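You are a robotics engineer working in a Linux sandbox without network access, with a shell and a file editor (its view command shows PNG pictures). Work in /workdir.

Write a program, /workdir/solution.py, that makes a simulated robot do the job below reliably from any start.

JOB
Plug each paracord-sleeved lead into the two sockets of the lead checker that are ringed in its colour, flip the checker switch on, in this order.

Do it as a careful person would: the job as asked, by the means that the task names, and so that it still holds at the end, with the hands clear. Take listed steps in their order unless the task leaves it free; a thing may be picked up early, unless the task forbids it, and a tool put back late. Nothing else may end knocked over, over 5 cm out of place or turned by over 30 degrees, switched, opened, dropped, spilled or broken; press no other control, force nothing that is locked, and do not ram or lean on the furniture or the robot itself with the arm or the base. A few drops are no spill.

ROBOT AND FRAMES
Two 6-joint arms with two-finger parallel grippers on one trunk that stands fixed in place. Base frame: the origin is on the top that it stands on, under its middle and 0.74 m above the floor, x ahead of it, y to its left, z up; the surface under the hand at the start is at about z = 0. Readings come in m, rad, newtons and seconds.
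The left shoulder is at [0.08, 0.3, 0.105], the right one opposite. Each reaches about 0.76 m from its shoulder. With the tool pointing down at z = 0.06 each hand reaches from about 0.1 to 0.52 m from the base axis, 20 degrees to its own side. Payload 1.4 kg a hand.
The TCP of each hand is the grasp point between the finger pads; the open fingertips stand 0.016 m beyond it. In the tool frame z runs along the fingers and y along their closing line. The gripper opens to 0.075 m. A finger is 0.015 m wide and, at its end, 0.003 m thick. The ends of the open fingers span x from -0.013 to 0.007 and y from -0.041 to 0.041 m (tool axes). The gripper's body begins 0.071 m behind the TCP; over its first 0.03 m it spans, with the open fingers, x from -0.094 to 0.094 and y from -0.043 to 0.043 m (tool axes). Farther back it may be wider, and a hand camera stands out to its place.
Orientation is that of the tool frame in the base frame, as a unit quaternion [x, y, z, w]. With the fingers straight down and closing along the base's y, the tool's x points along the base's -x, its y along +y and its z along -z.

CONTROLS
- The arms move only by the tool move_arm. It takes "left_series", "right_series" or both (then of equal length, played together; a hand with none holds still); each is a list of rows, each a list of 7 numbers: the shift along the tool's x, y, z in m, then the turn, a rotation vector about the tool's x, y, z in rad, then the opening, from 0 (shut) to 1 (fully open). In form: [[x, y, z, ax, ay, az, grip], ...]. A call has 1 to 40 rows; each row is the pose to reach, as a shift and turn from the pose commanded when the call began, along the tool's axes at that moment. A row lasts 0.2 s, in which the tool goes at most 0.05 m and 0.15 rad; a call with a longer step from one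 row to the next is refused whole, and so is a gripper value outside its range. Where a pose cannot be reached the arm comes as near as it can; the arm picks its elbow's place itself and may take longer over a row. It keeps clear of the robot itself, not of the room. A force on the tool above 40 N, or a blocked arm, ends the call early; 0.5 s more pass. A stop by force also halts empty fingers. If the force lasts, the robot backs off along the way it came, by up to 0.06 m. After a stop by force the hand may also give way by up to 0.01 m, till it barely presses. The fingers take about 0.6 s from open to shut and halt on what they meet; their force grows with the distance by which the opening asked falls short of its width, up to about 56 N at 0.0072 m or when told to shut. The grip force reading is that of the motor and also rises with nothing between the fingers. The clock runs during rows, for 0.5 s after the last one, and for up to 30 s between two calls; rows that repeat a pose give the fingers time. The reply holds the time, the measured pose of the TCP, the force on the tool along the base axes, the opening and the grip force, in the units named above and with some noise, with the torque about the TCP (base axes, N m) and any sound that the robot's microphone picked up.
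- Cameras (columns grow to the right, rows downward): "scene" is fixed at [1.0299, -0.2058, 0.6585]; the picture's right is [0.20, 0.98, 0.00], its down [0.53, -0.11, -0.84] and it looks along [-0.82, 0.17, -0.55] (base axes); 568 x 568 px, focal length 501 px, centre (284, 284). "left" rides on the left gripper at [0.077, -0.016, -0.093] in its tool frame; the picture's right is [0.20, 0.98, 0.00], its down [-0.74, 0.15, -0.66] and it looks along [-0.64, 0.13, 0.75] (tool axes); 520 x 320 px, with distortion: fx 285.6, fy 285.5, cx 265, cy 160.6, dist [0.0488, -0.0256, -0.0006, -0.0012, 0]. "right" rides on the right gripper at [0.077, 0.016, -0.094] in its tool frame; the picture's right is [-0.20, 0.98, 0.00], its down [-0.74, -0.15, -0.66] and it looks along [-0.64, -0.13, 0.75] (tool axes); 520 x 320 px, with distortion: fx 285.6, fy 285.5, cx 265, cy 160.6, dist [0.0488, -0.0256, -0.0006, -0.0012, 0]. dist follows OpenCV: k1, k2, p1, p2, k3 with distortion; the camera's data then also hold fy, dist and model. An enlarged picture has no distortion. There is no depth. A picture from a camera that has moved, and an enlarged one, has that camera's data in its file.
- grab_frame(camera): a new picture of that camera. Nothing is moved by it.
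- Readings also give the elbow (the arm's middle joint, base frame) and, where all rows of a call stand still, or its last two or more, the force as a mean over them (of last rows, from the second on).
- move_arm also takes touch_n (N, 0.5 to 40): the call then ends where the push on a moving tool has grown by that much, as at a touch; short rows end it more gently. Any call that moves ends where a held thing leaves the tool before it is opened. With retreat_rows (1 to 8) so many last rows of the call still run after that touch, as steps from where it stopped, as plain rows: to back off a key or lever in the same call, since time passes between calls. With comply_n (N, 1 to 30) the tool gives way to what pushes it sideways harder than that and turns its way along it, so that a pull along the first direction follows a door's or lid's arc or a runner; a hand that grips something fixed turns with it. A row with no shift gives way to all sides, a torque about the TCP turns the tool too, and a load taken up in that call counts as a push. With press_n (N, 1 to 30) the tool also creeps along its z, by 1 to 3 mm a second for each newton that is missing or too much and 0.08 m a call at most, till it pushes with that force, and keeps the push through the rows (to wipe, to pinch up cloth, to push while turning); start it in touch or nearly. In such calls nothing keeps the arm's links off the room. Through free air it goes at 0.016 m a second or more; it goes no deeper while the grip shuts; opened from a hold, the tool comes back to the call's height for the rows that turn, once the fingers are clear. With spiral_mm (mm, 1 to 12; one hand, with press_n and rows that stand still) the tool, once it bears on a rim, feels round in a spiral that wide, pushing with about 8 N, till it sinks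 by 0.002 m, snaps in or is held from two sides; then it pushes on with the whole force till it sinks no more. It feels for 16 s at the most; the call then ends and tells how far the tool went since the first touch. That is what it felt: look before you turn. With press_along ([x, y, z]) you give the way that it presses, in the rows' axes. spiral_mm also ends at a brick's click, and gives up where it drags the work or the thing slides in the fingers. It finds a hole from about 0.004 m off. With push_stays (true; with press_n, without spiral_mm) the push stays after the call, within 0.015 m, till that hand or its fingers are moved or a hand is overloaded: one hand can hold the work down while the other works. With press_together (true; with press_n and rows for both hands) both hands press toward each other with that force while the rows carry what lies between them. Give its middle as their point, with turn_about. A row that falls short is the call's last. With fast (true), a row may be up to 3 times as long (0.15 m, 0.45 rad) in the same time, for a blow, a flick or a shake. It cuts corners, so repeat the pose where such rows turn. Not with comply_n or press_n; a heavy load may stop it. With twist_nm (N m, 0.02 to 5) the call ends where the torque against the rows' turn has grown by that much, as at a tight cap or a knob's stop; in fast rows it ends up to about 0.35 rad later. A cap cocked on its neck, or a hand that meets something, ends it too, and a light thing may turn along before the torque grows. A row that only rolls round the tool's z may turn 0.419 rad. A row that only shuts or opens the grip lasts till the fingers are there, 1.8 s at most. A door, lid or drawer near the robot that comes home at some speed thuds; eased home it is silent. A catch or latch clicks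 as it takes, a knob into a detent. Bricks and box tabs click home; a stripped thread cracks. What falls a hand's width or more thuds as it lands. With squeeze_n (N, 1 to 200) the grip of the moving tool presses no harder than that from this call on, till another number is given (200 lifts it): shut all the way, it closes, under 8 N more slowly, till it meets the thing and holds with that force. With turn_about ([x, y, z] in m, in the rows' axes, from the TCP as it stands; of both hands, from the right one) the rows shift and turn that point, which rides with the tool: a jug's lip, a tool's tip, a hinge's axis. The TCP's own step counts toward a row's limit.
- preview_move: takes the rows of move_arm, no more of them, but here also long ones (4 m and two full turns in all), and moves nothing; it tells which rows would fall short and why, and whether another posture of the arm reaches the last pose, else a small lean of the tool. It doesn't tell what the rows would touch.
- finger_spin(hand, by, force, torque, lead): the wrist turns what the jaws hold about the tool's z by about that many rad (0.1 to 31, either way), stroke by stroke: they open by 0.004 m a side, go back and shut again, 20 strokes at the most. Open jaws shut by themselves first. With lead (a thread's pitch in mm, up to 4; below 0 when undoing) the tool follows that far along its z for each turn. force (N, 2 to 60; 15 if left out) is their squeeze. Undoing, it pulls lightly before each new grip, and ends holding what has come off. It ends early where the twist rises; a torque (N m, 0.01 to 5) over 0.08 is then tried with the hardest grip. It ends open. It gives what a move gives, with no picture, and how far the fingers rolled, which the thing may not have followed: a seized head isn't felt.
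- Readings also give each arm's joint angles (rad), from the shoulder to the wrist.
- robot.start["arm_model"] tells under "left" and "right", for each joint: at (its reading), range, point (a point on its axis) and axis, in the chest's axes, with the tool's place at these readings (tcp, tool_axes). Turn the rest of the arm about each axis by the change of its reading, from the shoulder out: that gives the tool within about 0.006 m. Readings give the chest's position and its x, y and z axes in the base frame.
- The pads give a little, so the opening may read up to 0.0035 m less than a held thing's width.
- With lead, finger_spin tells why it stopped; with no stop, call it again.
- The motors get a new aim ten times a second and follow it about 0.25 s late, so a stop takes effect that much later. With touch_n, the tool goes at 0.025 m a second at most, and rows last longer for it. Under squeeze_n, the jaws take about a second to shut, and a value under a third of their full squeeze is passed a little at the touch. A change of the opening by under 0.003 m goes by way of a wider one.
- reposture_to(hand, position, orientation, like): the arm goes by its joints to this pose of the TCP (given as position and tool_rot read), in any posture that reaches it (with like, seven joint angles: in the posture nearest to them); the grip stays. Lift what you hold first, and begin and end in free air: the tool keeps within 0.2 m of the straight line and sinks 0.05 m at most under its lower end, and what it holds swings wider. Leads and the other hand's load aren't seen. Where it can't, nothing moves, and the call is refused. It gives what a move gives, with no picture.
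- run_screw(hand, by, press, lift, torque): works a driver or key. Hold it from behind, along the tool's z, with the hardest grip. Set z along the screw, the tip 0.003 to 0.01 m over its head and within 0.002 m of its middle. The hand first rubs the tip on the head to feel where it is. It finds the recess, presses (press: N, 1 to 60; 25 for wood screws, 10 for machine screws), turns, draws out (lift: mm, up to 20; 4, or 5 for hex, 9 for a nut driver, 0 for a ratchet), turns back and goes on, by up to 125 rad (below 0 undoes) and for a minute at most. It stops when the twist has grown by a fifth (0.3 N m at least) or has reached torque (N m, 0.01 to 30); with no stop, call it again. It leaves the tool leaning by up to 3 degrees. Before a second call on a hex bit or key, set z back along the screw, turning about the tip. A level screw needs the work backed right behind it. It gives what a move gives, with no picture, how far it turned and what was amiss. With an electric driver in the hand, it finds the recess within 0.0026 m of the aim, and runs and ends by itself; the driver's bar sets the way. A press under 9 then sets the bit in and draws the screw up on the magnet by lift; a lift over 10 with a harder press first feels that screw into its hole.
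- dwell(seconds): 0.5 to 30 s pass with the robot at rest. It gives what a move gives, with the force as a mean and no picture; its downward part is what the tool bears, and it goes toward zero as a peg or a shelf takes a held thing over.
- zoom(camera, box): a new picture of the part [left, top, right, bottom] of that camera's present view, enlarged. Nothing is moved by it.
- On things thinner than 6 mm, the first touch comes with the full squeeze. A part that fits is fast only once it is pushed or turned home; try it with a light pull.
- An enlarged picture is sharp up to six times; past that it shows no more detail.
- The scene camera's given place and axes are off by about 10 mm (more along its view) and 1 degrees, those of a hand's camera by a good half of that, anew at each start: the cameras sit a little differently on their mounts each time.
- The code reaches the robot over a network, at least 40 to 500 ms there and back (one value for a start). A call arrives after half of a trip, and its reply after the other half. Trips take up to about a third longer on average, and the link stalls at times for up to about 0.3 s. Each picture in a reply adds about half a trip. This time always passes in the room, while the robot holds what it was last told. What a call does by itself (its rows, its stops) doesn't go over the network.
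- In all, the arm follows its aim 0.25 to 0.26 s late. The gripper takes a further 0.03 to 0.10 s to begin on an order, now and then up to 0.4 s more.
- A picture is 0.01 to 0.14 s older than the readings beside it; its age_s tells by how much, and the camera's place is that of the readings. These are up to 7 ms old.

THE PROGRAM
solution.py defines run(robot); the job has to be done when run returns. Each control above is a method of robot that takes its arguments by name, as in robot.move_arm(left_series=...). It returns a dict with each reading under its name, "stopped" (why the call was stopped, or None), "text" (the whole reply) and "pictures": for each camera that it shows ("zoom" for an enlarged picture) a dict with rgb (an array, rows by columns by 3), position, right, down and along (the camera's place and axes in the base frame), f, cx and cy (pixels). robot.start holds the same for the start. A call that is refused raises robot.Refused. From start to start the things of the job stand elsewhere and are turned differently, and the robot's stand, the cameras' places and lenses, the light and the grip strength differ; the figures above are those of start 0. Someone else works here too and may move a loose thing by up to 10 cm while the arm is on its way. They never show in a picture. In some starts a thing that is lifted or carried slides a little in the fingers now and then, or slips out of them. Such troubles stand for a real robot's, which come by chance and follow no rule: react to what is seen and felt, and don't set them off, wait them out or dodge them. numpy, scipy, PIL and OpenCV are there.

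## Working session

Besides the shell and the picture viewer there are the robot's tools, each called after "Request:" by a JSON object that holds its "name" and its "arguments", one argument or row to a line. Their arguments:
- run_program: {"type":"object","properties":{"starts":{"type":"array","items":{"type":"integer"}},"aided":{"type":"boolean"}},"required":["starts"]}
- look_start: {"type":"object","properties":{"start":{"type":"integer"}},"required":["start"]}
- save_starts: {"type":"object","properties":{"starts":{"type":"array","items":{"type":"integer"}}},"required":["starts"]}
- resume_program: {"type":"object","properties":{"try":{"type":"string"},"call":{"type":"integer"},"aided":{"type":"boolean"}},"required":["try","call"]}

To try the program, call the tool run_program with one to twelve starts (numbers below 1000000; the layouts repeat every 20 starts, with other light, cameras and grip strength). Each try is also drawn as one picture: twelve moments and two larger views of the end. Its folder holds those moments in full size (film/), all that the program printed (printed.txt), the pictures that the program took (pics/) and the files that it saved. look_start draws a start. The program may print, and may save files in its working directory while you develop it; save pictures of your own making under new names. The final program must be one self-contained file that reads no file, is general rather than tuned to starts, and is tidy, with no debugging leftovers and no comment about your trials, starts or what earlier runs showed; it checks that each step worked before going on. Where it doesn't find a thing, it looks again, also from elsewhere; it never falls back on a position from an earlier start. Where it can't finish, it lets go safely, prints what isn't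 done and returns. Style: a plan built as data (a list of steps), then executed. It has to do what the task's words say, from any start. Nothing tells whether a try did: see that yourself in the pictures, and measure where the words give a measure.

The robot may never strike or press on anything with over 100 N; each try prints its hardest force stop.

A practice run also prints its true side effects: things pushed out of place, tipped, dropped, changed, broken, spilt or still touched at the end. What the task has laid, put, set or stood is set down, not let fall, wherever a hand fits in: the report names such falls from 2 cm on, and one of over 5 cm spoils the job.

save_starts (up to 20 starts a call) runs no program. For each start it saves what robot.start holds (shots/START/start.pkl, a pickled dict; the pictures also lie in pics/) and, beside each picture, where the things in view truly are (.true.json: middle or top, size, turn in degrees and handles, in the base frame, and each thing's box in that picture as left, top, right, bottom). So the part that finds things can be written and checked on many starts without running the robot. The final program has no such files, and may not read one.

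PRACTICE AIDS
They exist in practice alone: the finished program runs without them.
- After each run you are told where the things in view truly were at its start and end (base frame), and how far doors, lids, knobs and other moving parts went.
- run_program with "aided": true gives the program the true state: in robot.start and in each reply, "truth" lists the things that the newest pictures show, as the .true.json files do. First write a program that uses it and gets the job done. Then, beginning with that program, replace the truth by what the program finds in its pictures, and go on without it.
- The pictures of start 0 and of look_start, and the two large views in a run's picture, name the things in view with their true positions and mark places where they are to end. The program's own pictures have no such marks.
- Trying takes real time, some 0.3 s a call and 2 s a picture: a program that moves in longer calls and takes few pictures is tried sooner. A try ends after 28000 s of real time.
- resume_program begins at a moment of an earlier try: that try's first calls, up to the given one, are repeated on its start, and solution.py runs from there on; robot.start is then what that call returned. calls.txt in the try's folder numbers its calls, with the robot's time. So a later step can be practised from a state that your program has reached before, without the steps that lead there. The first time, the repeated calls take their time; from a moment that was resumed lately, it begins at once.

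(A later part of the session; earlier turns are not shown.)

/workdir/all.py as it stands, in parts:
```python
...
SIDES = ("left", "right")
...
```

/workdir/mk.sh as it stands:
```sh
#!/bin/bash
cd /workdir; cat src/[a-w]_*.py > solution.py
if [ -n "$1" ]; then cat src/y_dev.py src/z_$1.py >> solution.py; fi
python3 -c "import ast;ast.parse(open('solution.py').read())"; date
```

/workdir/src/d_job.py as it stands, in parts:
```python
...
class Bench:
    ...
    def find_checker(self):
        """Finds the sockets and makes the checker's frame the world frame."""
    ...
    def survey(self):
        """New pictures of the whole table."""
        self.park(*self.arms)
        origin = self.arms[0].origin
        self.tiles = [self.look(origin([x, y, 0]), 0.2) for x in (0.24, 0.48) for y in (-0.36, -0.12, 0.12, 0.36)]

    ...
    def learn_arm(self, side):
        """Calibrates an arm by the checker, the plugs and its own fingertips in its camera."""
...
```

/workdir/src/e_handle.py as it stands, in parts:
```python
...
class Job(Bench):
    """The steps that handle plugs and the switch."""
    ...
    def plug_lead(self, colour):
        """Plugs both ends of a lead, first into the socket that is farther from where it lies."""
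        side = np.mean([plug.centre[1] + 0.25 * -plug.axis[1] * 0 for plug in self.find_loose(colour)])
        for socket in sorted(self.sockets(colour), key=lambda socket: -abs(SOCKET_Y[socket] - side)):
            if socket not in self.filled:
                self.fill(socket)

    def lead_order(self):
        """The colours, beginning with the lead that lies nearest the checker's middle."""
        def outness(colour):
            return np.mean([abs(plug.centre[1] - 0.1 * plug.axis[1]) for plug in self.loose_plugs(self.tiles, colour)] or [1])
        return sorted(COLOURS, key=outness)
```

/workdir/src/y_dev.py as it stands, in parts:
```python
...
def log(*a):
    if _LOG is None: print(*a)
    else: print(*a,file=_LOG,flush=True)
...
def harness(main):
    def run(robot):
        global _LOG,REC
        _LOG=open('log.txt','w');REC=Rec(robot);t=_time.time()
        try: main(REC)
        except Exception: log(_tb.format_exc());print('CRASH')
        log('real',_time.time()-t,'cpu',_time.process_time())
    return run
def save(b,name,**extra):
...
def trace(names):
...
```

```bash
cd /workdir; cat src/c_arm.py
```

```text
# ---------------------------------------------------------------- an arm

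FULL_OPENING = 0.075
FINGER_END = 0.016
FINGER_HALF = 0.007
FINGER_CORNER = np.array([0.0065, 0.0012, 0.0158])      # y counts from the pad outward
STIFFNESS = np.array([300, 300, 300, 13, 12, 12])       # of the joints, N m per rad

# How an arm departs from its readings: usual value and spread of each term.
ERROR_TERMS = np.array(
    [(0, .03), (0, .03), (0, .003), (0, .006), (-.02, .007), (0, .03)]              # its stand
    + [(0, 1e-6), (.01, .012), (0, .008), (0, .04), (0, .035), (0, .035)]           # joint zeros
    + [(0, .005)] * 3 + [(0, .005)] * 3                                             # camera mount
    + [(.0006, .0004), (.0006, .0004), (.009, .004), (.008, .006)]                  # give per N m
    + [(.0018, .0005), (.002, .003)]                                                # play
    + [(0, .002), (0, .002)])                                                       # wrist offset


class Setback(Exception):
    """A step did not work out this time."""


def hand_balls(opening):
    """The hand as balls (x, y, z, radius) in the tool frame: two wedge fingers, body and camera."""
    balls = []
    for rise in (0.0017, 0.006, 0.011, 0.018, 0.026, 0.036, 0.048, 0.062):
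        radius = 0.0015 + 0.118 * rise
        front, rear = FINGER_HALF - radius, -FINGER_HALF - 1.2 * rise + 1.5 * radius
        for x in np.linspace(front, rear, 2 + int((front - rear) / (0.004 + 2 * radius))):
            balls += [(x, way * (opening / 2 + radius), FINGER_END - rise, radius) for way in (-1, 1)]
    balls += [(x, y, -0.08, 0.02) for x in (-0.012, -0.043, -0.076) for y in (-0.028, 0, 0.028)]
    return np.array(balls + [(-0.044, 0, -0.12, 0.04), (0.04, 0, -0.11, 0.018)])


class Arm:
    """Moves one arm in the world frame, and learns from its camera where it truly is."""

    def __init__(self, robot, side):
        start = robot.start
        self.robot, self.side = robot, side
        self.kin = Kinematics(start["arm_model"][side], start["chest position"])
        self.lens = Lens.of(start["pictures"][side])
        self.gain = white_balance(start["pictures"][side])
        self.origin = Pose(np.eye(3), np.zeros(3))
        self.errors = np.zeros(len(ERROR_TERMS))
        self.sightings, self.corners = [], None
        self.q = self.kin.angles(start[f"{side}_joint angles"])
        self.play = np.zeros(6)
        self.read(start)
        self.mount = self.reading.inverse() @ self.lens.pose
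        self.aim, self.opening = self.q, self.width
        self.held, self.sounds = None, set()

    # -- where it is

    def read(self, reply):
        q = self.kin.angles(reply[f"{self.side}_joint angles"])
        self.reading = Pose(self.kin.forward(q).R, reply[f"{self.side}_position"])
        finer = self.kin.solve(self.reading)
        q = finer if np.abs(finer - q).max() < 0.02 else q
        self.play = np.clip(self.play + (q - self.q) / 0.002, -1, 1)
        self.q = q
        self.width = reply[f"{self.side}_gripper_width"]
        self.force = self.origin.R @ reply.get(f"{self.side}_mean force", reply[f"{self.side}_ft_force"])

    def stand(self, errors):
        turn, base = rot(errors[3:6]), self.kin.points[0]
        return self.origin @ Pose(turn, errors[:3] + base - turn @ base)

    @staticmethod
    def bend(errors, torques, play):
        """True joint angles less the readings."""
        bend = errors[6:12] + torques * [0, *errors[18:22], 0] - play * np.array([errors[22], 4e-4, 2e-4, 2e-4, 4e-4, 4e-4])
        bend[..., 4] += errors[23] * np.tanh(torques[..., 4] / 0.05)
        return bend

    @staticmethod
    def skew(errors, q):
        return errors[24] * heading(q[..., 0]) + errors[25] * heading(q[..., 0] + math.pi / 2)

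    def tool_at(self, errors, q, torques, play):
        true = self.kin.forward(q + self.bend(errors, torques, play))
        return self.stand(errors) @ true.shifted(self.skew(errors, q))

    def pose_of(self, q, play=0):
        return self.tool_at(self.errors, q, self.kin.weight_torques(q), play)

    @property
    def pose(self):
        return self.pose_of(self.q, self.play)

    @property
    def camera(self):
        """The camera's pose in the tool frame."""
        return self.mount.nudged(self.errors[12:18])

    @property
    def base(self):
        return self.stand(self.errors)(self.kin.base)

    def angles_for(self, pose, rounds=2):
        """The joint readings at which the tool truly has this pose."""
        pose = self.stand(self.errors).inverse() @ pose
        q = self.kin.solve(pose) - self.errors[6:12]
        for _ in range(rounds):
            true = self.kin.solve(pose.shifted(-self.skew(self.errors, q)))
            q = true - self.bend(self.errors, self.kin.weight_torques(q), 0)
        return q

    def balls(self, q, opening):
        """Middles and radii of balls that make up the hand, wrist and forearm in this posture."""
        hand = np.vstack([hand_balls(opening), [*(1.08 * self.camera.p), 0.02]])
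        stand, p = self.stand(self.errors), self.kin.points
        links = self.kin.links(q + self.errors[6:12])
        forearm = (stand @ links[2])(p[3] - scaled(np.linspace(0, 0.22, 5), EX))
        wrist = (stand @ links[3])([p[4] + 0.03 * EX, self.kin.wrist])
        middles = np.concatenate([self.pose_of(q)(hand[:, :3]), forearm, wrist], axis=-2)
        return middles, np.concatenate([hand[:, 3], np.full(7, 0.045)])

    def ease(self, q):
        """How far a posture is from the joints' ends (rad) and the hand from its own arm (in 0.1 m)."""
        links = self.kin.links(q)
        tool = links[-1] @ Pose(TOOL_DOWN, self.kin.tcp)
        parts = np.array([tool(1.1 * self.mount.p), tool(-0.06 * EZ), tool.p])
        shoulder, elbow = links[1](self.kin.points[1]), links[1](self.kin.points[2])
        room = np.minimum(segment_gaps(parts, self.kin.base, shoulder) - 0.065, segment_gaps(parts, shoulder, elbow) - 0.055)
        return np.minimum(self.kin.margin(q), 10 * room.min(axis=0))

    def leaned(self, pose, spare=0.04):
        """The pose with the fingers leaning outward by as much as is needed to reach it."""
        hinge = unit(np.cross(pose.p - self.base, EZ))
        for _ in range(14):
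            q = self.angles_for(pose, rounds=1)
            lack = np.maximum(q[..., 3] - self.kin.high[3], -1.1 - q[..., 2]) + spare
            if lack.max() < 0.003:
                break
            pose = pose.turned(scaled(np.clip(0.45 * lack, 0, 0.12), hinge), pose.p)
        return pose

    # -- what it sees

    def look(self, point=None, radius=None):
        """A picture from the hand, enlarged to this radius round a point if one is given."""
        return photograph(self.robot, self.side, self.lens.at(self.pose @ self.camera), self.gain, point, radius)

    def look_at_fingers(self, point, radius):
        """A picture whose camera is placed in the tool frame."""
        return photograph(self.robot, self.side, self.lens.at(self.camera), self.gain, point, radius)

    def viewpoints(self, eyes, targets, random):
        """Postures with the camera at some of the eyes and the target in the free part of its picture."""
        above, between = random.uniform([[-0.55, -0.38, 1], [-0.1, -0.3, 1]], [[0.55, -0.28, 1], [0.1, 0.2, 1]],
                                        (len(eyes), 2, 3)).swapaxes(0, 1)
        rays = unit(np.where(random.random((len(eyes), 1)) < 0.5, above, between))
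        sights = unit(targets - eyes)
        hinges = np.cross(rays, sights)
        swing = rot(scaled(np.arctan2(length(hinges), np.sum(rays * sights, axis=1)), unit(hinges)))
        spin = rot(scaled(random.uniform(0, 2 * math.pi, len(eyes)), sights))
        poses = Pose(spin @ swing, eyes) @ self.camera.inverse()
        q = self.angles_for(poses, rounds=0)
        q = q[self.kin.margin(q) > 0.06]
        return q[self.ease(q) > 0.06] if len(q) else q

    def remember(self, view, marks, noise):
        """Keeps what marks (good to noise pixels each) tell about the camera's present pose."""
        errors = marks.errors(view)
        slopes = np.array([marks.errors(view.at(view.pose.nudged(step))) - errors for step in 1e-6 * np.eye(6)])
        basis, slopes = np.linalg.qr(np.vstack([slopes.T / 1e-6 / noise, np.zeros((6, 6))]))
        wobble = slopes * np.repeat([0.0003, 0.0008], 3)
        whiten = np.linalg.inv(np.linalg.cholesky(np.eye(6) + wobble @ wobble.T))
        back = view.pose.inverse()
        self.sightings.append((self.q, self.play, back.R, back.p, whiten @ slopes, whiten @ basis[:-6].T @ errors / noise))

    def calibrate(self):
        """Fits the error terms to all sightings so far."""
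        usual, spread = ERROR_TERMS.T
        q, play, turns, places, slopes, offsets = map(np.array, zip(*self.sightings))
        torques = self.kin.weight_torques(q)

        def cost(x, limit):
            errors = usual + x * spread
            camera = self.mount.nudged(errors[12:18])
            off = Pose(turns, places) @ self.tool_at(errors, q, torques, play) @ camera
            misfit = rotated(slopes, np.hstack([off.p, rotvec(off.R)])) + offsets
            parts = [x, limit * soften(misfit.ravel() / limit)]
            if self.corners is not None:
                lens, points, pixels = self.corners
                parts.append((lens.at(camera).project(points) - pixels).ravel() / 0.7)
            return np.concatenate(parts)

        def gradient(x, limit):
            return (np.array([cost(x + step, limit) for step in 0.02 * np.eye(len(x))]) - cost(x, limit)).T / 0.02

        x = (self.errors - usual) / spread
        for limit in (100, 2.5) if len(self.sightings) < 6 else (2.5,):
            x = least_squares(cost, x, gradient, args=(limit,), ftol=1e-3, max_nfev=12).x
        self.errors = usual + x * spread

    # -- how it moves

    @property
    def grip(self):
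        return float(np.clip(self.opening / FULL_OPENING, 0, 1))

    def command(self, rows, **options):
        """Runs rows; returns why they ended early, or None."""
        try:
            reply = self.robot.move_arm(**{f"{self.side}_series": rows}, **options)
        except self.robot.Refused as refusal:
            raise Setback(f"a move was refused ({refusal})") from refusal
        self.read(reply)
        self.sounds.update(re.findall("[a-z]+", str(reply.get("heard", ""))))
        return reply["stopped"] or next((key for key in reply if "out of reach" in key), None)

    def send(self, angles, **options):
        """Goes through these joint readings, a row each; returns why it ended early, or None."""
        for first in range(0, len(angles), 40):
            part = angles[first:first + 40]
            steps = self.kin.forward(self.aim).inverse() @ self.kin.forward(part)
            rows = [[*row, self.grip] for row in np.hstack([steps.p, rotvec(steps.R)]).tolist()]
            trouble = self.command(rows, **options)
            self.aim = self.q if trouble else part[-1]
            if trouble:
                return trouble
        return None

    def set_opening(self, opening, **options):
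        self.opening = opening
        return self.command([[0, 0, 0, 0, 0, 0, self.grip]] * 4, **options)

    def holds_cleanly(self):
        """Whether the fingers are on the held plug's barrel and on nothing else."""
        return -0.004 < self.width - 2 * self.held.radius < 0.0002 and self.held.score > 0.4

    def track(self, goals, start=None):
        """Joint readings along straight lines through the goals, leaning where the wrist must."""
        angles = [(self.q if start is None else start)[None]]
        for goal in goals:
            first, last = angles[-1][-1], self.angles_for(goal)
            if self.kin.margin(last) < 0:
                raise Setback("a pose is out of reach")
            here = self.pose_of(first)
            count = int(max(length(goal.p - here.p) / 0.01, np.abs(last - first).max() / 0.08)) + 2
            shares = np.arange(1, count) / count
            if np.abs(last - first).max() > 0.5:
                turns = self.pose_of(first + scaled(shares, last - first)).R
            else:
                turns = rot(scaled(shares, rotvec(goal.R @ here.R.T))) @ here.R
            between = self.leaned(Pose(turns, here.p + scaled(shares, goal.p - here.p)), spare=0.005)
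            angles += [np.clip(self.angles_for(between), self.kin.low, self.kin.high), last[None]]
        return np.concatenate(angles)

    def paced(self, angles, stride):
        """Resamples a joint path into rows of at most stride metres, easing in and out."""
        angles = np.vstack([self.aim, angles])
        poses = self.kin.forward(angles)
        steps = poses[:-1].inverse() @ poses[1:]
        efforts = np.max([length(steps.p) / stride, length(rotvec(steps.R)) / 0.12,
                          np.abs(np.diff(angles, axis=0)).max(axis=1) / 0.16], axis=0)
        marks = np.concatenate([[0], np.cumsum(efforts + 1e-6)])
        rows = np.cumsum([0.5] + [1] * int(marks[-1]) + [0.5])
        return np.array([np.interp(rows / rows[-1] * marks[-1], marks, joint) for joint in angles.T]).T

    def follow(self, angles, stride):
        rows = self.paced(angles, stride)
        trouble = self.send(np.vstack([rows, rows[-1]]))
        if trouble:
            raise Setback(f"the {self.side} arm stopped early ({trouble})")

    def glide(self, *goals, stride=0.03):
        self.follow(self.track(goals), stride)

    # -- how it pushes

    def strains(self, q, force):
        """How far the motors, and the links beyond them, give when the tool exerts a force."""
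        torques = force @ self.stand(self.errors).R @ self.kin.jacobian(q + self.errors[6:12])[:3]
        return torques / STIFFNESS, torques * [0, *self.errors[18:22], 0]

    def braced(self, pose, force):
        """The aim with which the tool has this pose while it exerts this force."""
        q = self.angles_for(pose)
        return q + sum(self.strains(q, force))

    def press(self, pose, force, through=()):
        """Aims so that the tool keeps the pose against this force, slowly by way of other poses if given."""
        aim = np.clip(self.braced(pose, force), self.kin.low + 0.003, self.kin.high - 0.003)
        if through:
            self.follow(np.vstack([self.track(through), aim]), 0.004)
        else:
            self.follow(aim[None], 0.012)

    def pressing(self, way):
        """The force that the tool exerts this way, judged by how far the joints trail, and its pose under it."""
        motors, links = self.strains(self.q, way)
        force = (self.aim - self.q) @ motors / (motors @ motors)
        return force, self.pose_of(self.q - force * links, self.play)


def photograph(robot, camera, lens, gain, point=None, radius=None):
    """An undistorted picture from a camera at lens, of all that it sees or of a point's surroundings."""
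    half, middle = lens.size / 2, lens.size / 2
    if point is not None:
        share = radius * lens.f / max(lens.depth(point), 0.02) / half.min()
        half = half * np.clip(share, 1 / 6, 1)
        middle = np.clip(lens.project(point) + 0.5, half, lens.size - half)
    box = [int(round(edge)) for edge in (*(middle - half), *(middle + half))]
    view = View(robot.zoom(camera=camera, box=box)["pictures"]["zoom"], gain)
    view.pose = lens.pose
    return view


def finger_corners(width):
    return np.array([FINGER_CORNER * [1, way, 1] + way * width / 2 * EY for way in (-1, 1)])


def find_finger_corners(views, lens, points):
    """The fingers' front corners in pictures that differ only in their background."""
    light = np.percentile([view.value / np.percentile(view.value, 70) for view in views], 70, axis=0)
    light = cv2.resize(light, None, fx=3, fy=3, interpolation=cv2.INTER_CUBIC)
    dark = cv2.morphologyEx((light < 0.62).astype(np.uint8), cv2.MORPH_OPEN, np.ones((5, 5)))
    _, labels, stats, _ = cv2.connectedComponentsWithStats(dark)
    large = stats[:, cv2.CC_STAT_AREA] > 0.005 * dark.size
    pixels = (np.argwhere(large[labels] & (dark > 0))[:, ::-1] - 1) / 3
    corners = []
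    for point in points:
        expected = lens.project(point)
        way = unit(expected - lens.project(point - [0.005, 0, 0.01]))
        near = pixels[length(pixels - expected) < 0.025 * lens.f / lens.depth(point)]
        if len(near) < 50:
            return None
        ahead = near @ way
        corners.append(near[ahead > ahead.max() - 2].mean(axis=0) + way)
    shifts = np.array(corners) - lens.project(points)
    return np.array(corners) if length(shifts[0] - shifts[1]) < 0.16 * length(corners[0] - corners[1]) else None


def plug_in_hand(view, guess, width):
    """Where a plug sits between the fingers, which hide a part of it; it may have slid since the guess."""
    def shown(points):
        sights = view.pose.p - points
        behind = FINGER_HALF + 0.001 - points[:, 0]
        leaving = points[:, 1] + sights[:, 1] * behind / sights[:, 0]
        return (behind < 0) | (np.maximum(np.abs(points[:, 1]), np.abs(leaving)) < width / 2 - 0.0005)

    def fit(start, doubt):
        return fit_plug([view], start, np.array(doubt), shown=shown, with_pin=guess.axis[0] > 0)

    stayed = fit(guess, [0.002, 0.0005, 0.0003, 0.02, 0.02])
    if stayed.score > 0.65:
        return stayed
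    slid = max((fit(guess.nudged(np.array([shift, 0, 0, 0, swing])), [0.003, 0.0007, 0.002, 0.04, 0.15])
                for shift in (-0.007, 0, 0.007) for swing in (-0.25, 0, 0.25)), key=lambda plug: plug.score)
    return slid if slid.score > stayed.score + 0.08 else stayed
```

```bash
cd /workdir; cat src/d_job.py
```

```text
# ---------------------------------------------------------------- the bench

KNOB_LOW, KNOB_HIGH = np.array([-0.033, 0.012, 0.07]), np.array([-0.017, 0.028, 0.089])
CLUTTER_Z = 0.04            # cords and loose plugs lie below this


class Bench:
    """The robot at the checker: what it knows of the scene, and how it gets about in it."""

    def __init__(self, robot):
        self.robot = robot
        self.arms = [Arm(robot, side) for side in SIDES]
        self.scene = Lens.of(robot.start["pictures"]["scene"])
        self.gain = white_balance(robot.start["pictures"]["scene"])
        self.colours, self.kinds = [], {}
        self.filled = set()
        self.tiles = []
        self.random = np.random.default_rng(0)

    def look(self, point=None, radius=None):
        return photograph(self.robot, "scene", self.scene, self.gain, point, radius)

    def other(self, arm):
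        return self.arms[1 - self.arms.index(arm)]

    # -- getting about

    def gaps(self, points, floor):
        """How far points are from a level, the checker, its knob and the plugs in it."""
        gaps = [points[..., 2] - floor, box_gaps(points, CASE_LOW, CASE_HIGH), box_gaps(points, KNOB_LOW, KNOB_HIGH) - 0.003]
        gaps += [segment_gaps(points, SOCKETS[i], SOCKETS[i] + 0.034 * EX) - self.kinds[self.colours[i]][0]
                 for i in self.filled]
        return np.min(gaps, axis=0)

    def clearance(self, arm, q, opening, floor=0.0):
        """The room round an arm in these postures."""
        middles, radii = arm.balls(q, opening)
        return (self.gaps(middles, floor) - radii).min(axis=-1)

    def apart(self, arm, q, other_q):
        """The room between an arm in these postures and the other arm in its one."""
        other = self.other(arm)
        middles, radii = arm.balls(q, arm.opening)
        coarse = (radii > 0.008) | (radii < 0.002)
        gaps = [(length(middles[..., coarse, :] - middle) - radii[coarse]).min(axis=-1) - radius
                for middle, radius in zip(*other.balls(other_q, other.width)) if not 0.002 < radius < 0.008]
        return np.min(gaps, axis=0)

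    def route(self, arm, goal):
        """A clear joint path for the empty hand, or None."""
        here = arm.pose
        for level, back in ((0, 0), (0.1, 0), (0.14, 0), (0.18, 0), (0.18, 0.2), (0.24, 0), (0.24, 0.3)):
            stops = [arm.leaned(pose.shifted(max(level - pose.p[2], 0) * EZ + back * (arm.base - pose.p) * [1, 1, 0]))
                     for pose in (here, goal)]
            try:
                angles = arm.track(stops + [goal] if level else [goal])
            except Setback:
                continue
            rooms = np.array([self.clearance(arm, angles, arm.opening, -1), self.apart(arm, angles, self.other(arm).q),
                              self.clearance(arm, angles, arm.opening, CLUTTER_Z), arm.ease(angles) + 0.051])
            places = arm.pose_of(angles).p
            wanted = np.minimum(*(rooms[:, [end]] - 0.002 + 0.3 * np.maximum(length((places - places[end])[:, :2]) - 0.005, 0)
                                  for end in (0, -1)))
            if np.all(rooms >= np.minimum(wanted, 0.02 if len(arm.sightings) > 1 else 0.05)):
                return angles
        return None

    def travel(self, arm, goal):
        angles = self.route(arm, goal)
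        if angles is None:
            raise Setback(f"the {arm.side} hand has no clear way")
        arm.follow(angles, stride=0.04)

    def rest_pose(self, arm):
        outward = 0.35 * np.sign(arm.kin.base[1])
        return arm.stand(arm.errors) @ Pose(attitude(outward, pitch=-0.45), arm.kin.base + 0.2 * (heading(outward) + EZ))

    def park(self, *arms):
        """Draws arms back to where they hide nothing from the scene camera."""
        for arm in arms:
            if length(self.rest_pose(arm).p - arm.pose.p) > 0.03:
                self.travel(arm, self.rest_pose(arm))

    # -- finding the checker

    def find_checker(self):
        """Finds the sockets and makes the checker's frame the world frame."""
        for arm in self.arms:
            arm.glide(arm.leaned(arm.pose.shifted((0.2 - arm.pose.p[2]) * EZ)), self.rest_pose(arm))
        view = self.look()
        blue = cv2.morphologyEx(view.mask("blue"), cv2.MORPH_OPEN, np.ones((5, 5))).astype(np.uint8)
        _, _, stats, middles = cv2.connectedComponentsWithStats(blue)
        spots = view.on_level(middles[1:], CASE_HIGH[2])
        between = np.mean([arm.base for arm in self.arms], axis=0)
        for index in np.argsort(-stats[1:, cv2.CC_STAT_AREA] * (np.linalg.norm(spots - between, axis=1) < 0.6))[:3]:
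            view = self.look(spots[index], 0.24)
            rings = sorted(find_rings(view), key=lambda ring: ring[1][0])
            if sorted(colour for colour, _ in rings) == sorted(2 * COLOURS):
                break
        else:
            raise Setback("the checker's ten sockets are not in sight")
        colours = [colour for colour, _ in rings]
        places = view.on_level(np.array([pixel for _, pixel in rings]), SOCKET_Z)
        along = places[-1] - places[0]
        rough = Pose(rot(math.atan2(-along[0], along[1]) * EZ), places.mean(axis=0) * [1, 1, 0])
        view.pose = rough.inverse() @ self.scene.pose
        if register(view, colours, (0.02, 0.02)) is None:
            raise Setback("the checker does not look as expected")
        lens = self.scene.at(view.pose)
        close = [photograph(self.robot, "scene", lens, self.gain, np.array([-0.035, y, 0.055]), 0.1)
                 for y in (-0.13, 0, 0.13)]
        marks = [checker_marks(view, colours, 4) for view in close]
        fit = least_squares(lambda x: np.concatenate(
            [soften(m.errors(v.at(lens.pose.nudged(0.01 * x))) / 0.5) for m, v in zip(marks, close)] + [x]),
            np.zeros(6), method="lm")
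        pose = lens.pose.nudged(0.01 * fit.x)
        for view in close:
            view.pose = pose
        turn = rot(rotvec(pose.R @ self.scene.pose.R.T) * EZ)
        for arm in self.arms:
            arm.origin = Pose(turn, (pose.p - turn @ self.scene.pose.p) * [1, 1, 0])
        self.scene, self.colours = self.scene.at(pose), colours
        self.kinds = {colour: self.socket_kind(close, colour) for colour in COLOURS}

    def sockets(self, colour):
        return [i for i, ring in enumerate(self.colours) if ring == colour]

    def socket_kind(self, views, colour):
        """Which size of plug a colour's sockets take, by the bright collar round their bores."""
        turns = np.linspace(0, 2 * math.pi, 32, endpoint=False)[:, None]
        circle = np.cos(turns) * EY + np.sin(turns) * EZ
        large, small = (sum(sample(view.value, view.project(socket + radius * circle)).mean()
                            for socket in SOCKETS[self.sockets(colour)] for view in views if view.shows(socket, 30))
                        for radius in (0.0042, 0.0027))
        return LARGE if large > small else SMALL

    # -- finding the leads

    def survey(self):
        """New pictures of the whole table."""
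        self.park(*self.arms)
        origin = self.arms[0].origin
        self.tiles = [self.look(origin([x, y, 0]), 0.2) for x in (0.24, 0.48) for y in (-0.36, -0.12, 0.12, 0.36)]

    def on_table(self, eye, places):
        """Which places, as seen from the eye, are within the arms' range and not a plug in its socket."""
        free = np.min([np.linalg.norm(places - arm.base, axis=1) for arm in self.arms], axis=0) < 0.68
        rays = unit(places - eye)
        for socket, x in itertools.product(self.filled, (0.005, 0.015, 0.025)):
            free &= np.linalg.norm(np.cross(rays, SOCKETS[socket] + x * EX - eye), axis=1) > 0.009
        return free

    def loose_plugs(self, views, colour):
        """The plugs of a colour that lie on the table, the clearest first."""
        plugs = []
        for view in views:
            def wanted(places):
                new = np.all([np.linalg.norm(places - plug.centre, axis=1) > 0.011
                              for plug in plugs if plug.score > 0.85] + [view.shows(places, 10)], axis=0)
                return new & self.on_table(view.pose.p, places)
            plugs += find_plugs(view, colour, self.kinds[colour], wanted)
        return distinct(plugs)[:len(set(self.sockets(colour)) - self.filled)]

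    def find_loose(self, colour):
        """Looks anew for the loose plugs of a colour."""
        self.survey()
        plugs = self.loose_plugs(self.tiles, colour)
        if not plugs:
            raise Setback(f"no loose {colour} plug is in sight")
        return plugs

    @staticmethod
    def clutter(views, places):
        """How much of a lead the pictures show at these places."""
        return np.max([sample(view.leads, view.project(places)) for view in views], axis=0)

    # -- learning where the hands truly are

    def checker_viewpoints(self, arm):
        """Postures from which the hand's camera has the sockets well in view."""
        side, count = np.sign(arm.base[1]), 150000
        targets = scaled(side * self.random.uniform(-0.06, 0.15, count), EY) + 0.045 * EZ
        eyes = targets + self.random.uniform([0.07, -0.25, 0.04], [0.3, 0.25, 0.25], (count, 3))
        good = (unit(eyes - targets)[:, 0] > 0.4) & (np.abs(length(eyes - targets) - 0.22) < 0.08)
        q = arm.viewpoints(eyes[good], targets[good], self.random)[:1500]
        return q[self.clearance(arm, q, FULL_OPENING, CLUTTER_Z) > (0.04 if len(arm.sightings) > 1 else 0.07)]

    def learn_arm(self, side):
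        """Calibrates an arm by the checker, the plugs and its own fingertips in its camera."""
        arm = self.arms[SIDES.index(side)]
        arm.opening, visited, views = FULL_OPENING, [], []
        while len(arm.sightings) < 8:
            q = self.checker_viewpoints(arm)
            if len(visited) == 16 or not len(q):
                raise Setback(f"the {side} camera saw too little of the checker")
            novelty = length(q[:, None] - visited).min(axis=1) if visited else 0
            visited.append(q[np.argmax(novelty + 8 * arm.pose_of(q)(arm.camera.p)[:, 0])])
            self.travel(arm, arm.pose_of(visited[-1]))
            view = arm.look()
            views.append(view)
            marks = register(view, self.colours, (0.025, 0.05) if len(arm.sightings) < 4 else (0.008, 0.02))
            if marks is not None and len(find_rings(view)) > 1:
                arm.remember(view, marks, 0.8)
                arm.calibrate()
        plugs = [plug for colour in COLOURS for plug in self.loose_plugs(self.tiles, colour) if plug.score > 0.8]
        inward = -np.sign(arm.base[1])
        for reach, swing, turn in ((0.4, 0.55, -0.6), (0.3, 0.1, 0.9), (0.24, -0.2, -0.5), (0.22, 0.1, 0.1)):
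            place = arm.base + reach * heading(inward * swing) + 0.125 * EZ
            self.travel(arm, arm.leaned(Pose(attitude(yaw=inward * (swing + turn)), place)))
            views.append(arm.look())
            self.sight_plugs(arm, views[-1], plugs)
        lens, points = views[0].at(arm.camera), finger_corners(arm.width)
        pixels = find_finger_corners(views, lens, points)
        if pixels is None:
            raise Setback(f"the {side} fingertips were not found")
        arm.corners = (lens, points, pixels)
        arm.calibrate()
        self.park(arm)

    def sight_plugs(self, arm, view, plugs):
        """Takes plugs whose places the scene camera gave as landmarks for the hand's camera."""
        for plug in plugs:
            if view.shows(plug.centre, 30) and view.depth(plug.centre) < 0.35:
                seen = fit_plug([view], plug, np.array([.004, .004, .0001, .05, .01]), (0.005, 0.003, 0.0015))
                if seen.score > 0.7:
                    marks = Marks(np.array([plug.centre] * 2), view.project([seen.centre] * 2), np.eye(2))
                    arm.remember(view, marks, 0.0008 * view.f / view.depth(plug.centre))
```

```bash
cd /workdir; cat src/e_handle.py
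```

```text
# ---------------------------------------------------------------- the job

CARRY_Z = 0.052             # height of a carried plug
LANE_X = 0.1                # its distance from the front plate
STANDOFF = 0.007            # gap between pin and plate from which a try at the socket starts
TABLE_GAP = 0.0008          # between the fingertips and the table
GRASP_GAP, RELEASE_GAP = 0.011, 0.007       # opening beyond the barrel's width
PROBE_FORCE, SEATING_FORCE, MOST_FORCE = 4, 13, 22


def holding(held, plug, rolls=0.0):
    """Tool poses, rolled about the pin, that put a plug held so at the place of another."""
    level = rot(math.asin(held.axis[2]) * EY) @ rot(-held.yaw * EZ)
    R = attitude(plug.yaw - math.pi, pitch=math.asin(plug.axis[2])) @ rot(scaled(rolls, -EX)) @ level
    return Pose(R, plug.centre - R @ held.centre)


def at_socket(held, socket, gap, rolls):
    """Tool poses with the held plug in line with a socket, its pin ending this far in front of it."""
    return holding(held, held.placed(SOCKETS[socket] + (gap + held.pin + BARREL_HALF) * EX, -EX), rolls)


def grasp_pose(plug, turn, roll, pitch, back):
    """The tool pose for a grasp, and how far the fingers then reach past the plug's axis."""
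    R = attitude(plug.yaw - math.pi + turn, roll, pitch)
    spot = plug.centre - scaled(back, plug.axis)
    sag = FINGER_HALF * np.abs(R[..., 2, 0]) + (plug.radius + GRASP_GAP / 2 + 0.003) * np.abs(R[..., 2, 1])
    bite = np.minimum((spot[..., 2] - TABLE_GAP - sag) / np.abs(R[..., 2, 2]), plug.radius - TABLE_GAP)
    return Pose(R, spot - scaled(FINGER_END - bite, R[..., 2])), bite


def likeliest_offset(misses):
    """Where, across the socket's axis, to try next after the pin met the plate at these places."""
    ys, zs = grid(*[np.linspace(-0.006, 0.006, 25)] * 2)
    offsets = scaled(ys, EY) + scaled(zs, EZ)

    def enters(places):
        return 0.9 / (1 + (length((offsets - places)[..., 1:]) / 0.0019) ** 6)

    belief = (1 + (length(offsets) / 0.002) ** 2) ** -2.5 * np.prod([1 - enters(miss) for miss in misses], axis=0)
    return offsets[np.argmax(enters(offsets[:, None]) @ belief)]


class Job(Bench):
    """The steps that handle plugs and the switch."""

    # -- choosing a grasp

    def insertion_roll(self, arm, held, socket):
        """The least roll with which a plug held so can be pushed into the socket, or None."""
        rolls = np.radians(sorted(np.arange(-48, 49, 3), key=abs))
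        good = np.ones(len(rolls), bool)
        for gap in (STANDOFF + 0.003, -held.pin):
            poses = at_socket(held, socket, gap, rolls)
            q = arm.angles_for(poses)
            good &= (arm.ease(q) > 0.04) & (self.clearance(arm, q, 2 * held.radius + RELEASE_GAP) > 0.002)
        return next((rolls[i] for i in np.flatnonzero(good)
                     if arm.kin.margin(arm.braced(poses[i], -SEATING_FORCE * EX)) > 0.01), None)

    def grasps(self, arm, plug, views):
        """The grasps (turn, roll, pitch, back) that the arm can take of a lying plug, with their costs."""
        grasps = np.array(grid([0, math.pi], np.radians(np.arange(-20, 21, 4)), np.radians(np.arange(-40, 41, 4)),
                               [-0.003, 0.002, 0.005, 0.008]))
        poses, bite = grasp_pose(plug, *grasps)
        q = arm.angles_for(poses)
        good = np.flatnonzero((bite > 0.002) & (arm.ease(q) > 0.04))
        if len(good):
            good = good[self.clearance(arm, q[good], 2 * plug.radius + GRASP_GAP, -1) > 0.004]
        costs = 2 * np.abs(grasps[1]) + np.abs(grasps[2]) + 30 * np.abs(grasps[3] - 0.002)
        along, across = grid(np.linspace(-0.009, 0.009, 7), np.outer([-1, 1], plug.radius + np.array([0.003, 0.006, 0.009])))
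        for back in set(grasps[3]):
            landing = plug.centre + scaled(along - back, plug.axis) + scaled(across, np.cross(EZ, plug.axis))
            costs[grasps[3] == back] += 3 * self.clutter(views, landing * [1, 1, 0] + 0.003 * EZ).mean()
        return sorted(((costs[i], tuple(grasps[:, i])) for i in good))

    def direct_grasp(self, arm, plug, socket, grasps):
        """Cost and grasp for the best of the grasps with which the plug can go straight into the socket."""
        rolls, best = {}, (math.inf, None)
        for cost, grasp in grasps:
            if grasp[0] == 0 and cost < best[0] and -0.4 < grasp[2] - math.asin(plug.axis[2]) < 0.5:
                if grasp[2:] not in rolls:
                    rolls[grasp[2:]] = self.insertion_roll(arm, plug.moved(grasp_pose(plug, *grasp)[0].inverse()), socket)
                if rolls[grasp[2:]] is not None:
                    best = min(best, (cost + rolls[grasp[2:]] ** 2, grasp))
        return best

    def best_grasp(self, arm, plug, socket, views):
        """Cost and grasp for taking the plug to the socket or, failing that, for moving it."""
        grasps = self.grasps(arm, plug, views)
        cost, grasp = self.direct_grasp(arm, plug, socket, grasps)
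        return (grasps[0][0] + 3, grasps[0][1]) if grasps and grasp is None else (cost, grasp)

    def choose(self, socket):
        """The arm, plug and grasp to serve a socket with, so that the lead's two ends do not cross."""
        colour = self.colours[socket]
        plugs, options = self.find_loose(colour), []
        for plug, arm in itertools.product(plugs, self.arms):
            cost, grasp = self.best_grasp(arm, plug, socket, self.tiles)
            crosses = any(np.cross(plug.axis, other.centre - plug.centre)[2] * SOCKET_Y[socket] < 0 for other in plugs)
            if grasp is not None:
                options.append((cost + 0.8 * crosses + 10 * max(0.7 - plug.score, 0), arm, plug, grasp))
        if not options:
            raise Setback(f"no {colour} plug lies where a hand can take it")
        return min(options, key=lambda option: option[0])[1:]

    # -- picking a plug up

    def spot_plug(self, arm, plug, radius):
        """The plug as the hand's camera sees it now, and the picture; it may have been moved."""
        for view_radius, stray in ((radius, 0.025), (None, 0.13)):
            view = arm.look(*((plug.centre, view_radius) if view_radius else ()))
            found = find_plugs(view, plug.colour, plug.kind,
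                               lambda places: (length(places - plug.centre) < stray) & self.on_table(view.pose.p, places))
            if found:
                seen = max(found, key=lambda seen: seen.score - 8 * length(seen.centre - plug.centre))
                return settled_plug(view, seen), view
        raise Setback(f"the {plug.colour} plug is no longer where it was")

    def approach(self, arm, plug, grasp, socket):
        """Brings the open fingers to just over a plug, following it by sight; returns plug and grasp."""
        close = False
        for _ in range(7):
            arm.opening = 2 * plug.radius + GRASP_GAP if close else 0.05
            hover = grasp_pose(plug, *grasp)[0]
            self.travel(arm, arm.leaned(hover.shifted((0.017 if close else 0.055) * unit(EZ - hover.R[:, 2]))))
            seen, view = self.spot_plug(arm, plug, 0.034 if close else 0.05)
            stayed = length(seen.centre - plug.centre) < (0.005 if close else 0.02) and seen.axis @ plug.axis > 0.98
            plug, grasp = seen, self.best_grasp(arm, seen, socket, [view])[1]
            if grasp is None:
                break
            if close and stayed and length(rotvec(grasp_pose(plug, *grasp)[0].R @ hover.R.T)) < 0.3:
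                return plug, grasp
            close = stayed
        raise Setback(f"the {arm.side} hand cannot get over the {plug.colour} plug")

    def pick(self, arm, plug, grasp):
        """Takes hold of the plug under the hand and lifts it; returns where it is in the hand."""
        pose = grasp_pose(plug, *grasp)[0]
        arm.glide(arm.leaned(pose.shifted(-0.013 * pose.R[:, 2]), 0.02), arm.leaned(pose, 0.02), stride=0.005)
        held = plug.moved(arm.pose.inverse())
        arm.held = held.placed(held.centre * [1, 0, 1], held.axis * [1, 0, 1])
        arm.set_opening(0)
        if arm.width < 2 * plug.radius - 0.004:
            arm.held = None
            raise Setback(f"the fingers did not close on the {plug.colour} plug")
        arm.glide(arm.leaned(pose.shifted(0.012 * EZ)), stride=0.005)
        self.check_hold(arm)

    def check_hold(self, arm):
        """Measures where the plug is between the fingers now."""
        held = arm.held
        if arm.width < 2 * held.radius - 0.004:
            arm.held = None
            raise Setback(f"the {held.colour} plug slipped out of the fingers")
        view = arm.look_at_fingers(held.centre + 0.5 * held.pin * held.axis, 0.024 + 0.5 * held.pin)
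        arm.held = plug_in_hand(view, held, arm.width)

    def carry(self, arm, goal):
        """Carries the held plug, clear of the checker's front, to above where the tool pose would put it."""
        def raised(pose):
            centre = pose(arm.held.centre)
            return arm.leaned(pose.shifted([max(LANE_X - centre[0], 0), 0, max(CARRY_Z - centre[2], 0)]))

        here, out = arm.pose, raised(arm.pose)
        under = self.gaps(here(arm.held.tip) * [1, 1, 0] + SOCKET_Z * EZ, -1) < 0.02
        corner = arm.leaned(here.shifted((out.p - here.p) * ([0.8, 0, 0] if under else [0.1, 0, 1])))
        arm.glide(corner, out, raised(goal), stride=0.02)

    def put_down(self, arm, socket):
        """Lays the held plug on a free spot from which a hand can take it to the socket."""
        held = arm.held
        here = held.moved(arm.pose)
        anchors = [SOCKETS[i] for i in self.sockets(held.colour) if i in self.filled]
        xs, ys, swings = grid(np.arange(0.1, 0.21, 0.02), np.arange(-0.34, 0.35, 0.02), np.radians(np.arange(-120, 121, 20)))
        centres, axes = np.stack([xs, ys, np.full(len(xs), held.radius + 0.001)], axis=1), heading(math.pi + swings)
        along, across = grid(np.linspace(-0.025, 0.025, 7), np.linspace(-0.018, 0.018, 7))
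        ground = centres[:, None] + along[:, None] * axes[:, None] + across[:, None] * np.cross(EZ, axes)[:, None]
        costs = (8 * self.clutter(self.tiles, ground * [1, 1, 0.3]).mean(axis=1) + 0.5 * swings ** 2
                 + 0.2 * length(axes - here.axis) + length(centres - here.centre) + 4 * np.abs(ys - SOCKET_Y[socket])
                 + sum(30 * np.maximum(length(centres - anchor) - 0.24, 0) for anchor in anchors))
        taker, choices = min(self.arms, key=lambda arm: abs(arm.base[1] - SOCKET_Y[socket])), []
        for i in np.argsort(costs):
            lying = held.placed(centres[i], axes[i])
            pose = holding(held, lying)
            q = arm.angles_for(pose, rounds=1)
            if arm.ease(q) > 0.04 and self.clearance(arm, q, 0.03, -1) > 0.01:
                handy = taker.ease(taker.angles_for(grasp_pose(lying, 0, 0, 0, 0)[0], rounds=1)) > 0.12
                choices.append((costs[i] + 2 * (not handy), i, pose))
                if handy:
                    break
        if not choices:
            raise Setback(f"there is no place to lay the {held.colour} plug")
        pose = min(choices)[2]
        self.carry(arm, pose)
        arm.glide(pose, stride=0.008)
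        self.let_go(arm)

    def let_go(self, arm):
        """Opens the fingers a little and draws them up off whatever is between them."""
        arm.held = None
        arm.set_opening(max(arm.width + 0.0015 + RELEASE_GAP, arm.opening))
        pose = arm.pose
        arm.glide(arm.leaned(pose.shifted(0.003 * EX - 0.035 * pose.R[:, 2])), stride=0.008)

    # -- plugging it in

    def feel(self, arm, socket):
        """The force with which the hand pushes toward the plate, and the pin's end relative to the socket."""
        force, pose = arm.pressing(-EX)
        return force, pose(arm.held.tip) - SOCKETS[socket]

    def slide(self, arm, socket, at, way, done):
        """Works the plug in (way 1) or out (-1) with rising force until done(); tells whether it got there."""
        force, tip = self.feel(arm, socket)
        for _ in range(40):
            if done() or way * force > MOST_FORCE:
                break
            arm.press(at(tip[0] - way * 0.004), -force * EX)
            before, (force, tip) = tip[0], self.feel(arm, socket)
            force += way * (1.2 if way * (before - tip[0]) < 0.002 else -0.3)
        reached = done()
        arm.press(at(tip[0]), 0 * EX)
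        return reached

    def insert(self, arm, socket, roll):
        """Feels for the socket's bore, pushes the plug in till it snaps, and tries it with a light pull."""
        held, plate, misses, offset = arm.held, 0.0, [], np.zeros(3)

        def at(gap):
            return at_socket(held, socket, gap, roll).shifted(offset)

        arm.glide(arm.leaned(at(STANDOFF + 0.005).shifted((CARRY_Z - SOCKET_Z) * EZ)), at(STANDOFF), stride=0.012)
        for _ in range(8):
            offset = likeliest_offset([miss for miss in misses if miss[0] > plate - 0.0017])
            arm.sounds.clear()
            arm.press(at(-0.002), -PROBE_FORCE * EX, through=[at(STANDOFF), at(0)])
            tip = self.feel(arm, socket)[1]
            if tip[0] < plate - 0.0017:
                offset = tip * [0, 1, 1]
                if self.slide(arm, socket, at, 1, lambda: "snap" in arm.sounds):
                    depth = self.feel(arm, socket)[1][0]
                    arm.press(at(depth), PROBE_FORCE * EX)
                    holds = self.feel(arm, socket)[1][0] < depth + 0.004 and "pop" not in arm.sounds
                    arm.press(at(depth), 0 * EX)
                    if holds:
                        return True
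                if not self.slide(arm, socket, at, -1, lambda: self.feel(arm, socket)[1][0] > tip[0]):
                    raise Setback(f"the {held.colour} plug is stuck halfway")
            misses.append(tip)
            plate = max(miss[0] for miss in misses)
            arm.glide(at(plate), at(STANDOFF), stride=0.005)
            if arm.width < 2 * held.radius - 0.004:
                break
        return False

    def deliver(self, arm, socket):
        """Takes the held plug to the socket; tells whether it is now in."""
        for _ in range(3):
            roll = self.insertion_roll(arm, arm.held, socket)
            if roll is None or not arm.holds_cleanly():
                return False
            self.carry(arm, at_socket(arm.held, socket, STANDOFF, roll))
            self.check_hold(arm)
            roll = self.insertion_roll(arm, arm.held, socket)
            if roll is not None and arm.holds_cleanly() and self.insert(arm, socket, roll):
                return True
        return False

    def fill(self, socket):
        """Gets a plug of the right colour into a socket."""
        trouble = None
        for _ in range(10):
            try:
                arm, plug, grasp = self.choose(socket)
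                self.pick(arm, *self.approach(arm, plug, grasp, socket))
                if self.deliver(arm, socket):
                    self.let_go(arm)
                    self.filled.add(socket)
                    self.park(arm)
                    self.seated_gap(socket)
                    return
                self.put_down(arm, socket)
            except Setback as setback:
                trouble = setback
                self.recover(socket, setback)
        raise Setback(f"a {self.colours[socket]} socket is still empty ({trouble})")

    def recover(self, socket, setback):
        for arm in self.arms:
            if arm.held is not None and arm.held.moved(arm.pose).tip[0] > 0.001:
                self.put_down(arm, socket)
            elif arm.opening == 0:
                self.let_go(arm)

    def seated_gap(self, socket):
        """How far a plug in the socket stands out from home, as the scene camera sees it; None if there is none."""
        colour = self.colours[socket]
        view = self.look(SOCKETS[socket] + 0.025 * EX, 0.05)
        fits = [fit_plug([view], Plug(colour, self.kinds[colour], SOCKETS[socket] + (BARREL_HALF + gap) * EX, -EX),
                         np.array([0.003, 0.0003, 0.0002, 0.01, 0.005]), (0.002, 0.001))
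                for gap in np.arange(0, self.kinds[colour][1], 0.004)]
        best = max(fits, key=lambda plug: plug.score)
        return best.centre[0] - BARREL_HALF, best.score

    def plug_lead(self, colour):
        """Plugs both ends of a lead, first into the socket that is farther from where it lies."""
        side = np.mean([plug.centre[1] + 0.25 * -plug.axis[1] * 0 for plug in self.find_loose(colour)])
        for socket in sorted(self.sockets(colour), key=lambda socket: -abs(SOCKET_Y[socket] - side)):
            if socket not in self.filled:
                self.fill(socket)

    def lead_order(self):
        """The colours, beginning with the lead that lies nearest the checker's middle."""
        def outness(colour):
            return np.mean([abs(plug.centre[1] - 0.1 * plug.axis[1]) for plug in self.loose_plugs(self.tiles, colour)] or [1])
        return sorted(COLOURS, key=outness)
```

```bash
cd /workdir; sed -i 's/plug.centre\[1\] + 0.25 \* -plug.axis\[1\] \* 0 for/plug.centre[1] for/' src/e_handle.py
cat > src/z_exp4.py <<'E'

def main(robot):
    trace("choose spot_plug approach pick check_hold put_down feel slide insert deliver seated_gap lead_order recover let_go find_loose")
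    b=Job(robot)
    b.find_checker(); b.survey()
    for s in SIDES: b.learn_arm(s)
    b.survey()
    order=b.lead_order()
    save(b,'cal',order=order)
    for c in order:
        try: b.plug_lead(c)
        except Setback as e: print('FAILED',c,e); log('FAILED',c,e)
        save(b,c,order=order)
    print('filled',len(b.filled))
run=harness(main)
E
./mk.sh exp4; cat dev.py pv.py
```

```text
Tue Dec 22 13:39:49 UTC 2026
import pickle,sys,time,json,glob
_s=''.join(open(f).read() for f in sorted(glob.glob('/workdir/src/[a-w]_*.py')));open('/workdir/all.py','w').write(_s);exec(compile(_s,'/workdir/all.py','exec'))
from tile import tile
np.set_printoptions(precision=4,suppress=True,linewidth=170)
def mkview(p,gain=np.ones(3)):
    p=dict(p)
    if p['rgb'].ndim<3:p['rgb']=cv2.imdecode(p['rgb'],1)
    v=View(p,gain);v.raw=np.ascontiguousarray(p['rgb'][...,::-1]);return v
def dots(im,px,col,r=0):
    for u in np.atleast_2d(px):
        if np.abs(u).max()<1e4: cv2.circle(im,(int(round(u[0])),int(round(u[1]))),r,col,-1)
ORDER='yellow teal red purple green purple yellow green red teal'.split()
KIND=dict(yellow=LARGE,red=LARGE,purple=LARGE,teal=SMALL,green=SMALL)
def true_plugs(T):
    o=[]
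    for t in T:
        if t['name'].endswith(' plug'):
            c=t['name'].split()[0];k=KIND[c];a=heading(np.radians(t['yaw']+90))
            o.append(Plug(c,k,np.array(t['centre'])-a*(k[1]-0.010)/2,a))
    return o
class Replay:
    """Plays a recorded try back to the program."""
    class Refused(Exception): pass
    def __init__(s,d):
        d=glob.glob(f'/workdir/runs/{d}')[0];f=open(d+'/calls.pkl','rb');s.start=pickle.load(f);s.calls=[];s.n=0;s.dir=d;s.clock=0;s.truth=s.start.get('truth')
        try:
            while True:s.calls.append(pickle.load(f))
        except EOFError: pass
        files=iter(sorted(glob.glob(d+'/pics/*_zoom.png'),key=lambda p:int(p.split('/')[-1].split('_')[0])))
        s.files={i+1:next(files,None) for i,c in enumerate(s.calls) if c[0]=='zoom' and not isinstance(c[2],str)}
    def pic(s,n): return dict(s.calls[n-1][2]['pictures']['zoom'],rgb=cv2.imread(s.files[n])[...,::-1])
    def __getattr__(s,name):
        def call(**kw):
            n,k,r=s.calls[s.n];s.n+=1
            assert n==name,(s.n,n,name)
            if isinstance(r,str): raise s.Refused(r)
            if n=='zoom': r=dict(r,pictures={'zoom':s.pic(s.n)});s.truth=r.get('truth')
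            s.last=r;s.clock=r.get('clock',s.clock)
            return r
        return call
def bgr(v): return np.ascontiguousarray((np.clip(v.rgb,0,1)*255).astype(np.uint8)[...,::-1])
class Fake:
    Refused=KeyError
    def __init__(s,n): s.start=pickle.load(open(f'/workdir/shots/{n}/start.pkl','rb'))
def fake_bench(n):
    b=Job(Fake(n));T=json.load(open(glob.glob(f'/workdir/shots/{n}/pics/*scene.true.json')[0]))
    T=T if isinstance(T,list) else T['things']
    sw=[t for t in T if 'switch' in t['name']][0]['centre'];org=np.array([sw[0]+.0253,sw[1]-.02,0])
    b.colours=ORDER;b.kinds=KIND
    for a in b.arms:
        a.origin=Pose(np.eye(3),-org);a.errors=ERROR_TERMS[:,0].copy()
        def send(angles,a=a,**k):
            a.q=angles[-1];a.reading=a.kin.forward(a.q);a.sent=angles
        a.send=send;a.glide(a.leaned(a.pose.shifted((0.2 - a.pose.p[2]) * EZ)), b.rest_pose(a))
    return b,[p.moved(b.arms[0].origin) for p in true_plugs(T)]
def jac(kin,q):
    L=kin.links(q);p=kin.forward(q).p
    ax=np.array([l.R@a for l,a in zip(L,kin.axes)]);pt=np.array([l(x) for l,x in zip(L,kin.points)])
    return np.hstack([np.cross(ax,p-pt),ax]).T
def moves(run,side,lo,hi):
    r=Replay(run);st=r.start if 'arm_model' in r.start else Fake(0).start
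    class R: start=st
    a=Arm(R,side)
    for i,(n,k,rep) in enumerate(r.calls,1):
        if isinstance(rep,str) or f'{side}_position' not in rep: continue
        before=a.reading;q0=a.q;a.read(rep)
        if lo<=i<=hi:
            row=np.array(k.get(f'{side}_series',[[0]*7])[-1],float)
            cmd=before@Pose(rot(row[3:6]),row[:3]);w=np.r_[rep.get(f'{side}_mean force',rep[f'{side}_ft_force']),rep[f'{side}_ft_torque']]
            yield dict(i=i,name=n,opts={x:y for x,y in k.items() if 'series' not in x},q0=q0,q=a.q,qc=a.kin.solve(cmd),lag=cmd.p-a.reading.p,moved=a.reading.p-before.p,w=w,tau=jac(a.kin,a.q).T@w,rep=rep,kin=a.kin)
exec(open('/workdir/src/y_dev.py').read())
np.set_printoptions(precision=2,suppress=True,linewidth=200)
def seek(r,b,n):
    """set the replay just before call n"""
    for nm,k,rep in r.calls[:n-1]:
        for a in b.arms:
            if f'{a.side}_series' in k and not isinstance(rep,str): a.read(rep);a.aim=a.q
    r.n=n-1
def draw(v,p,col=(0,0,255),im=None):
    im=bgr(v) if im is None else im
    dots(im,v.project(p.outline(v.pose.p)[0]),col);dots(im,v.project(p.pin_outline(v.pose.p)[0]),col);dots(im,v.project(p.tip),col,1);return im
def show(tag,p): print(tag,'c',p.centre*1000,'ax',p.axis*1000,'tip',p.tip*1000,'score %.2f'%p.score)
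import sys;from dev import *
# pv.py run cols scale calls...
r=Replay(sys.argv[1]);ns=[]
for a in sys.argv[4:]:
    if '-' in a: lo,hi=map(int,a.split('-'));ns+=[n for n in range(lo,hi+1) if n in r.files]
    else: ns.append(int(a))
tile([r.files[n] for n in ns],int(sys.argv[2]),'v/a.jpg',float(sys.argv[3]),ns)
```

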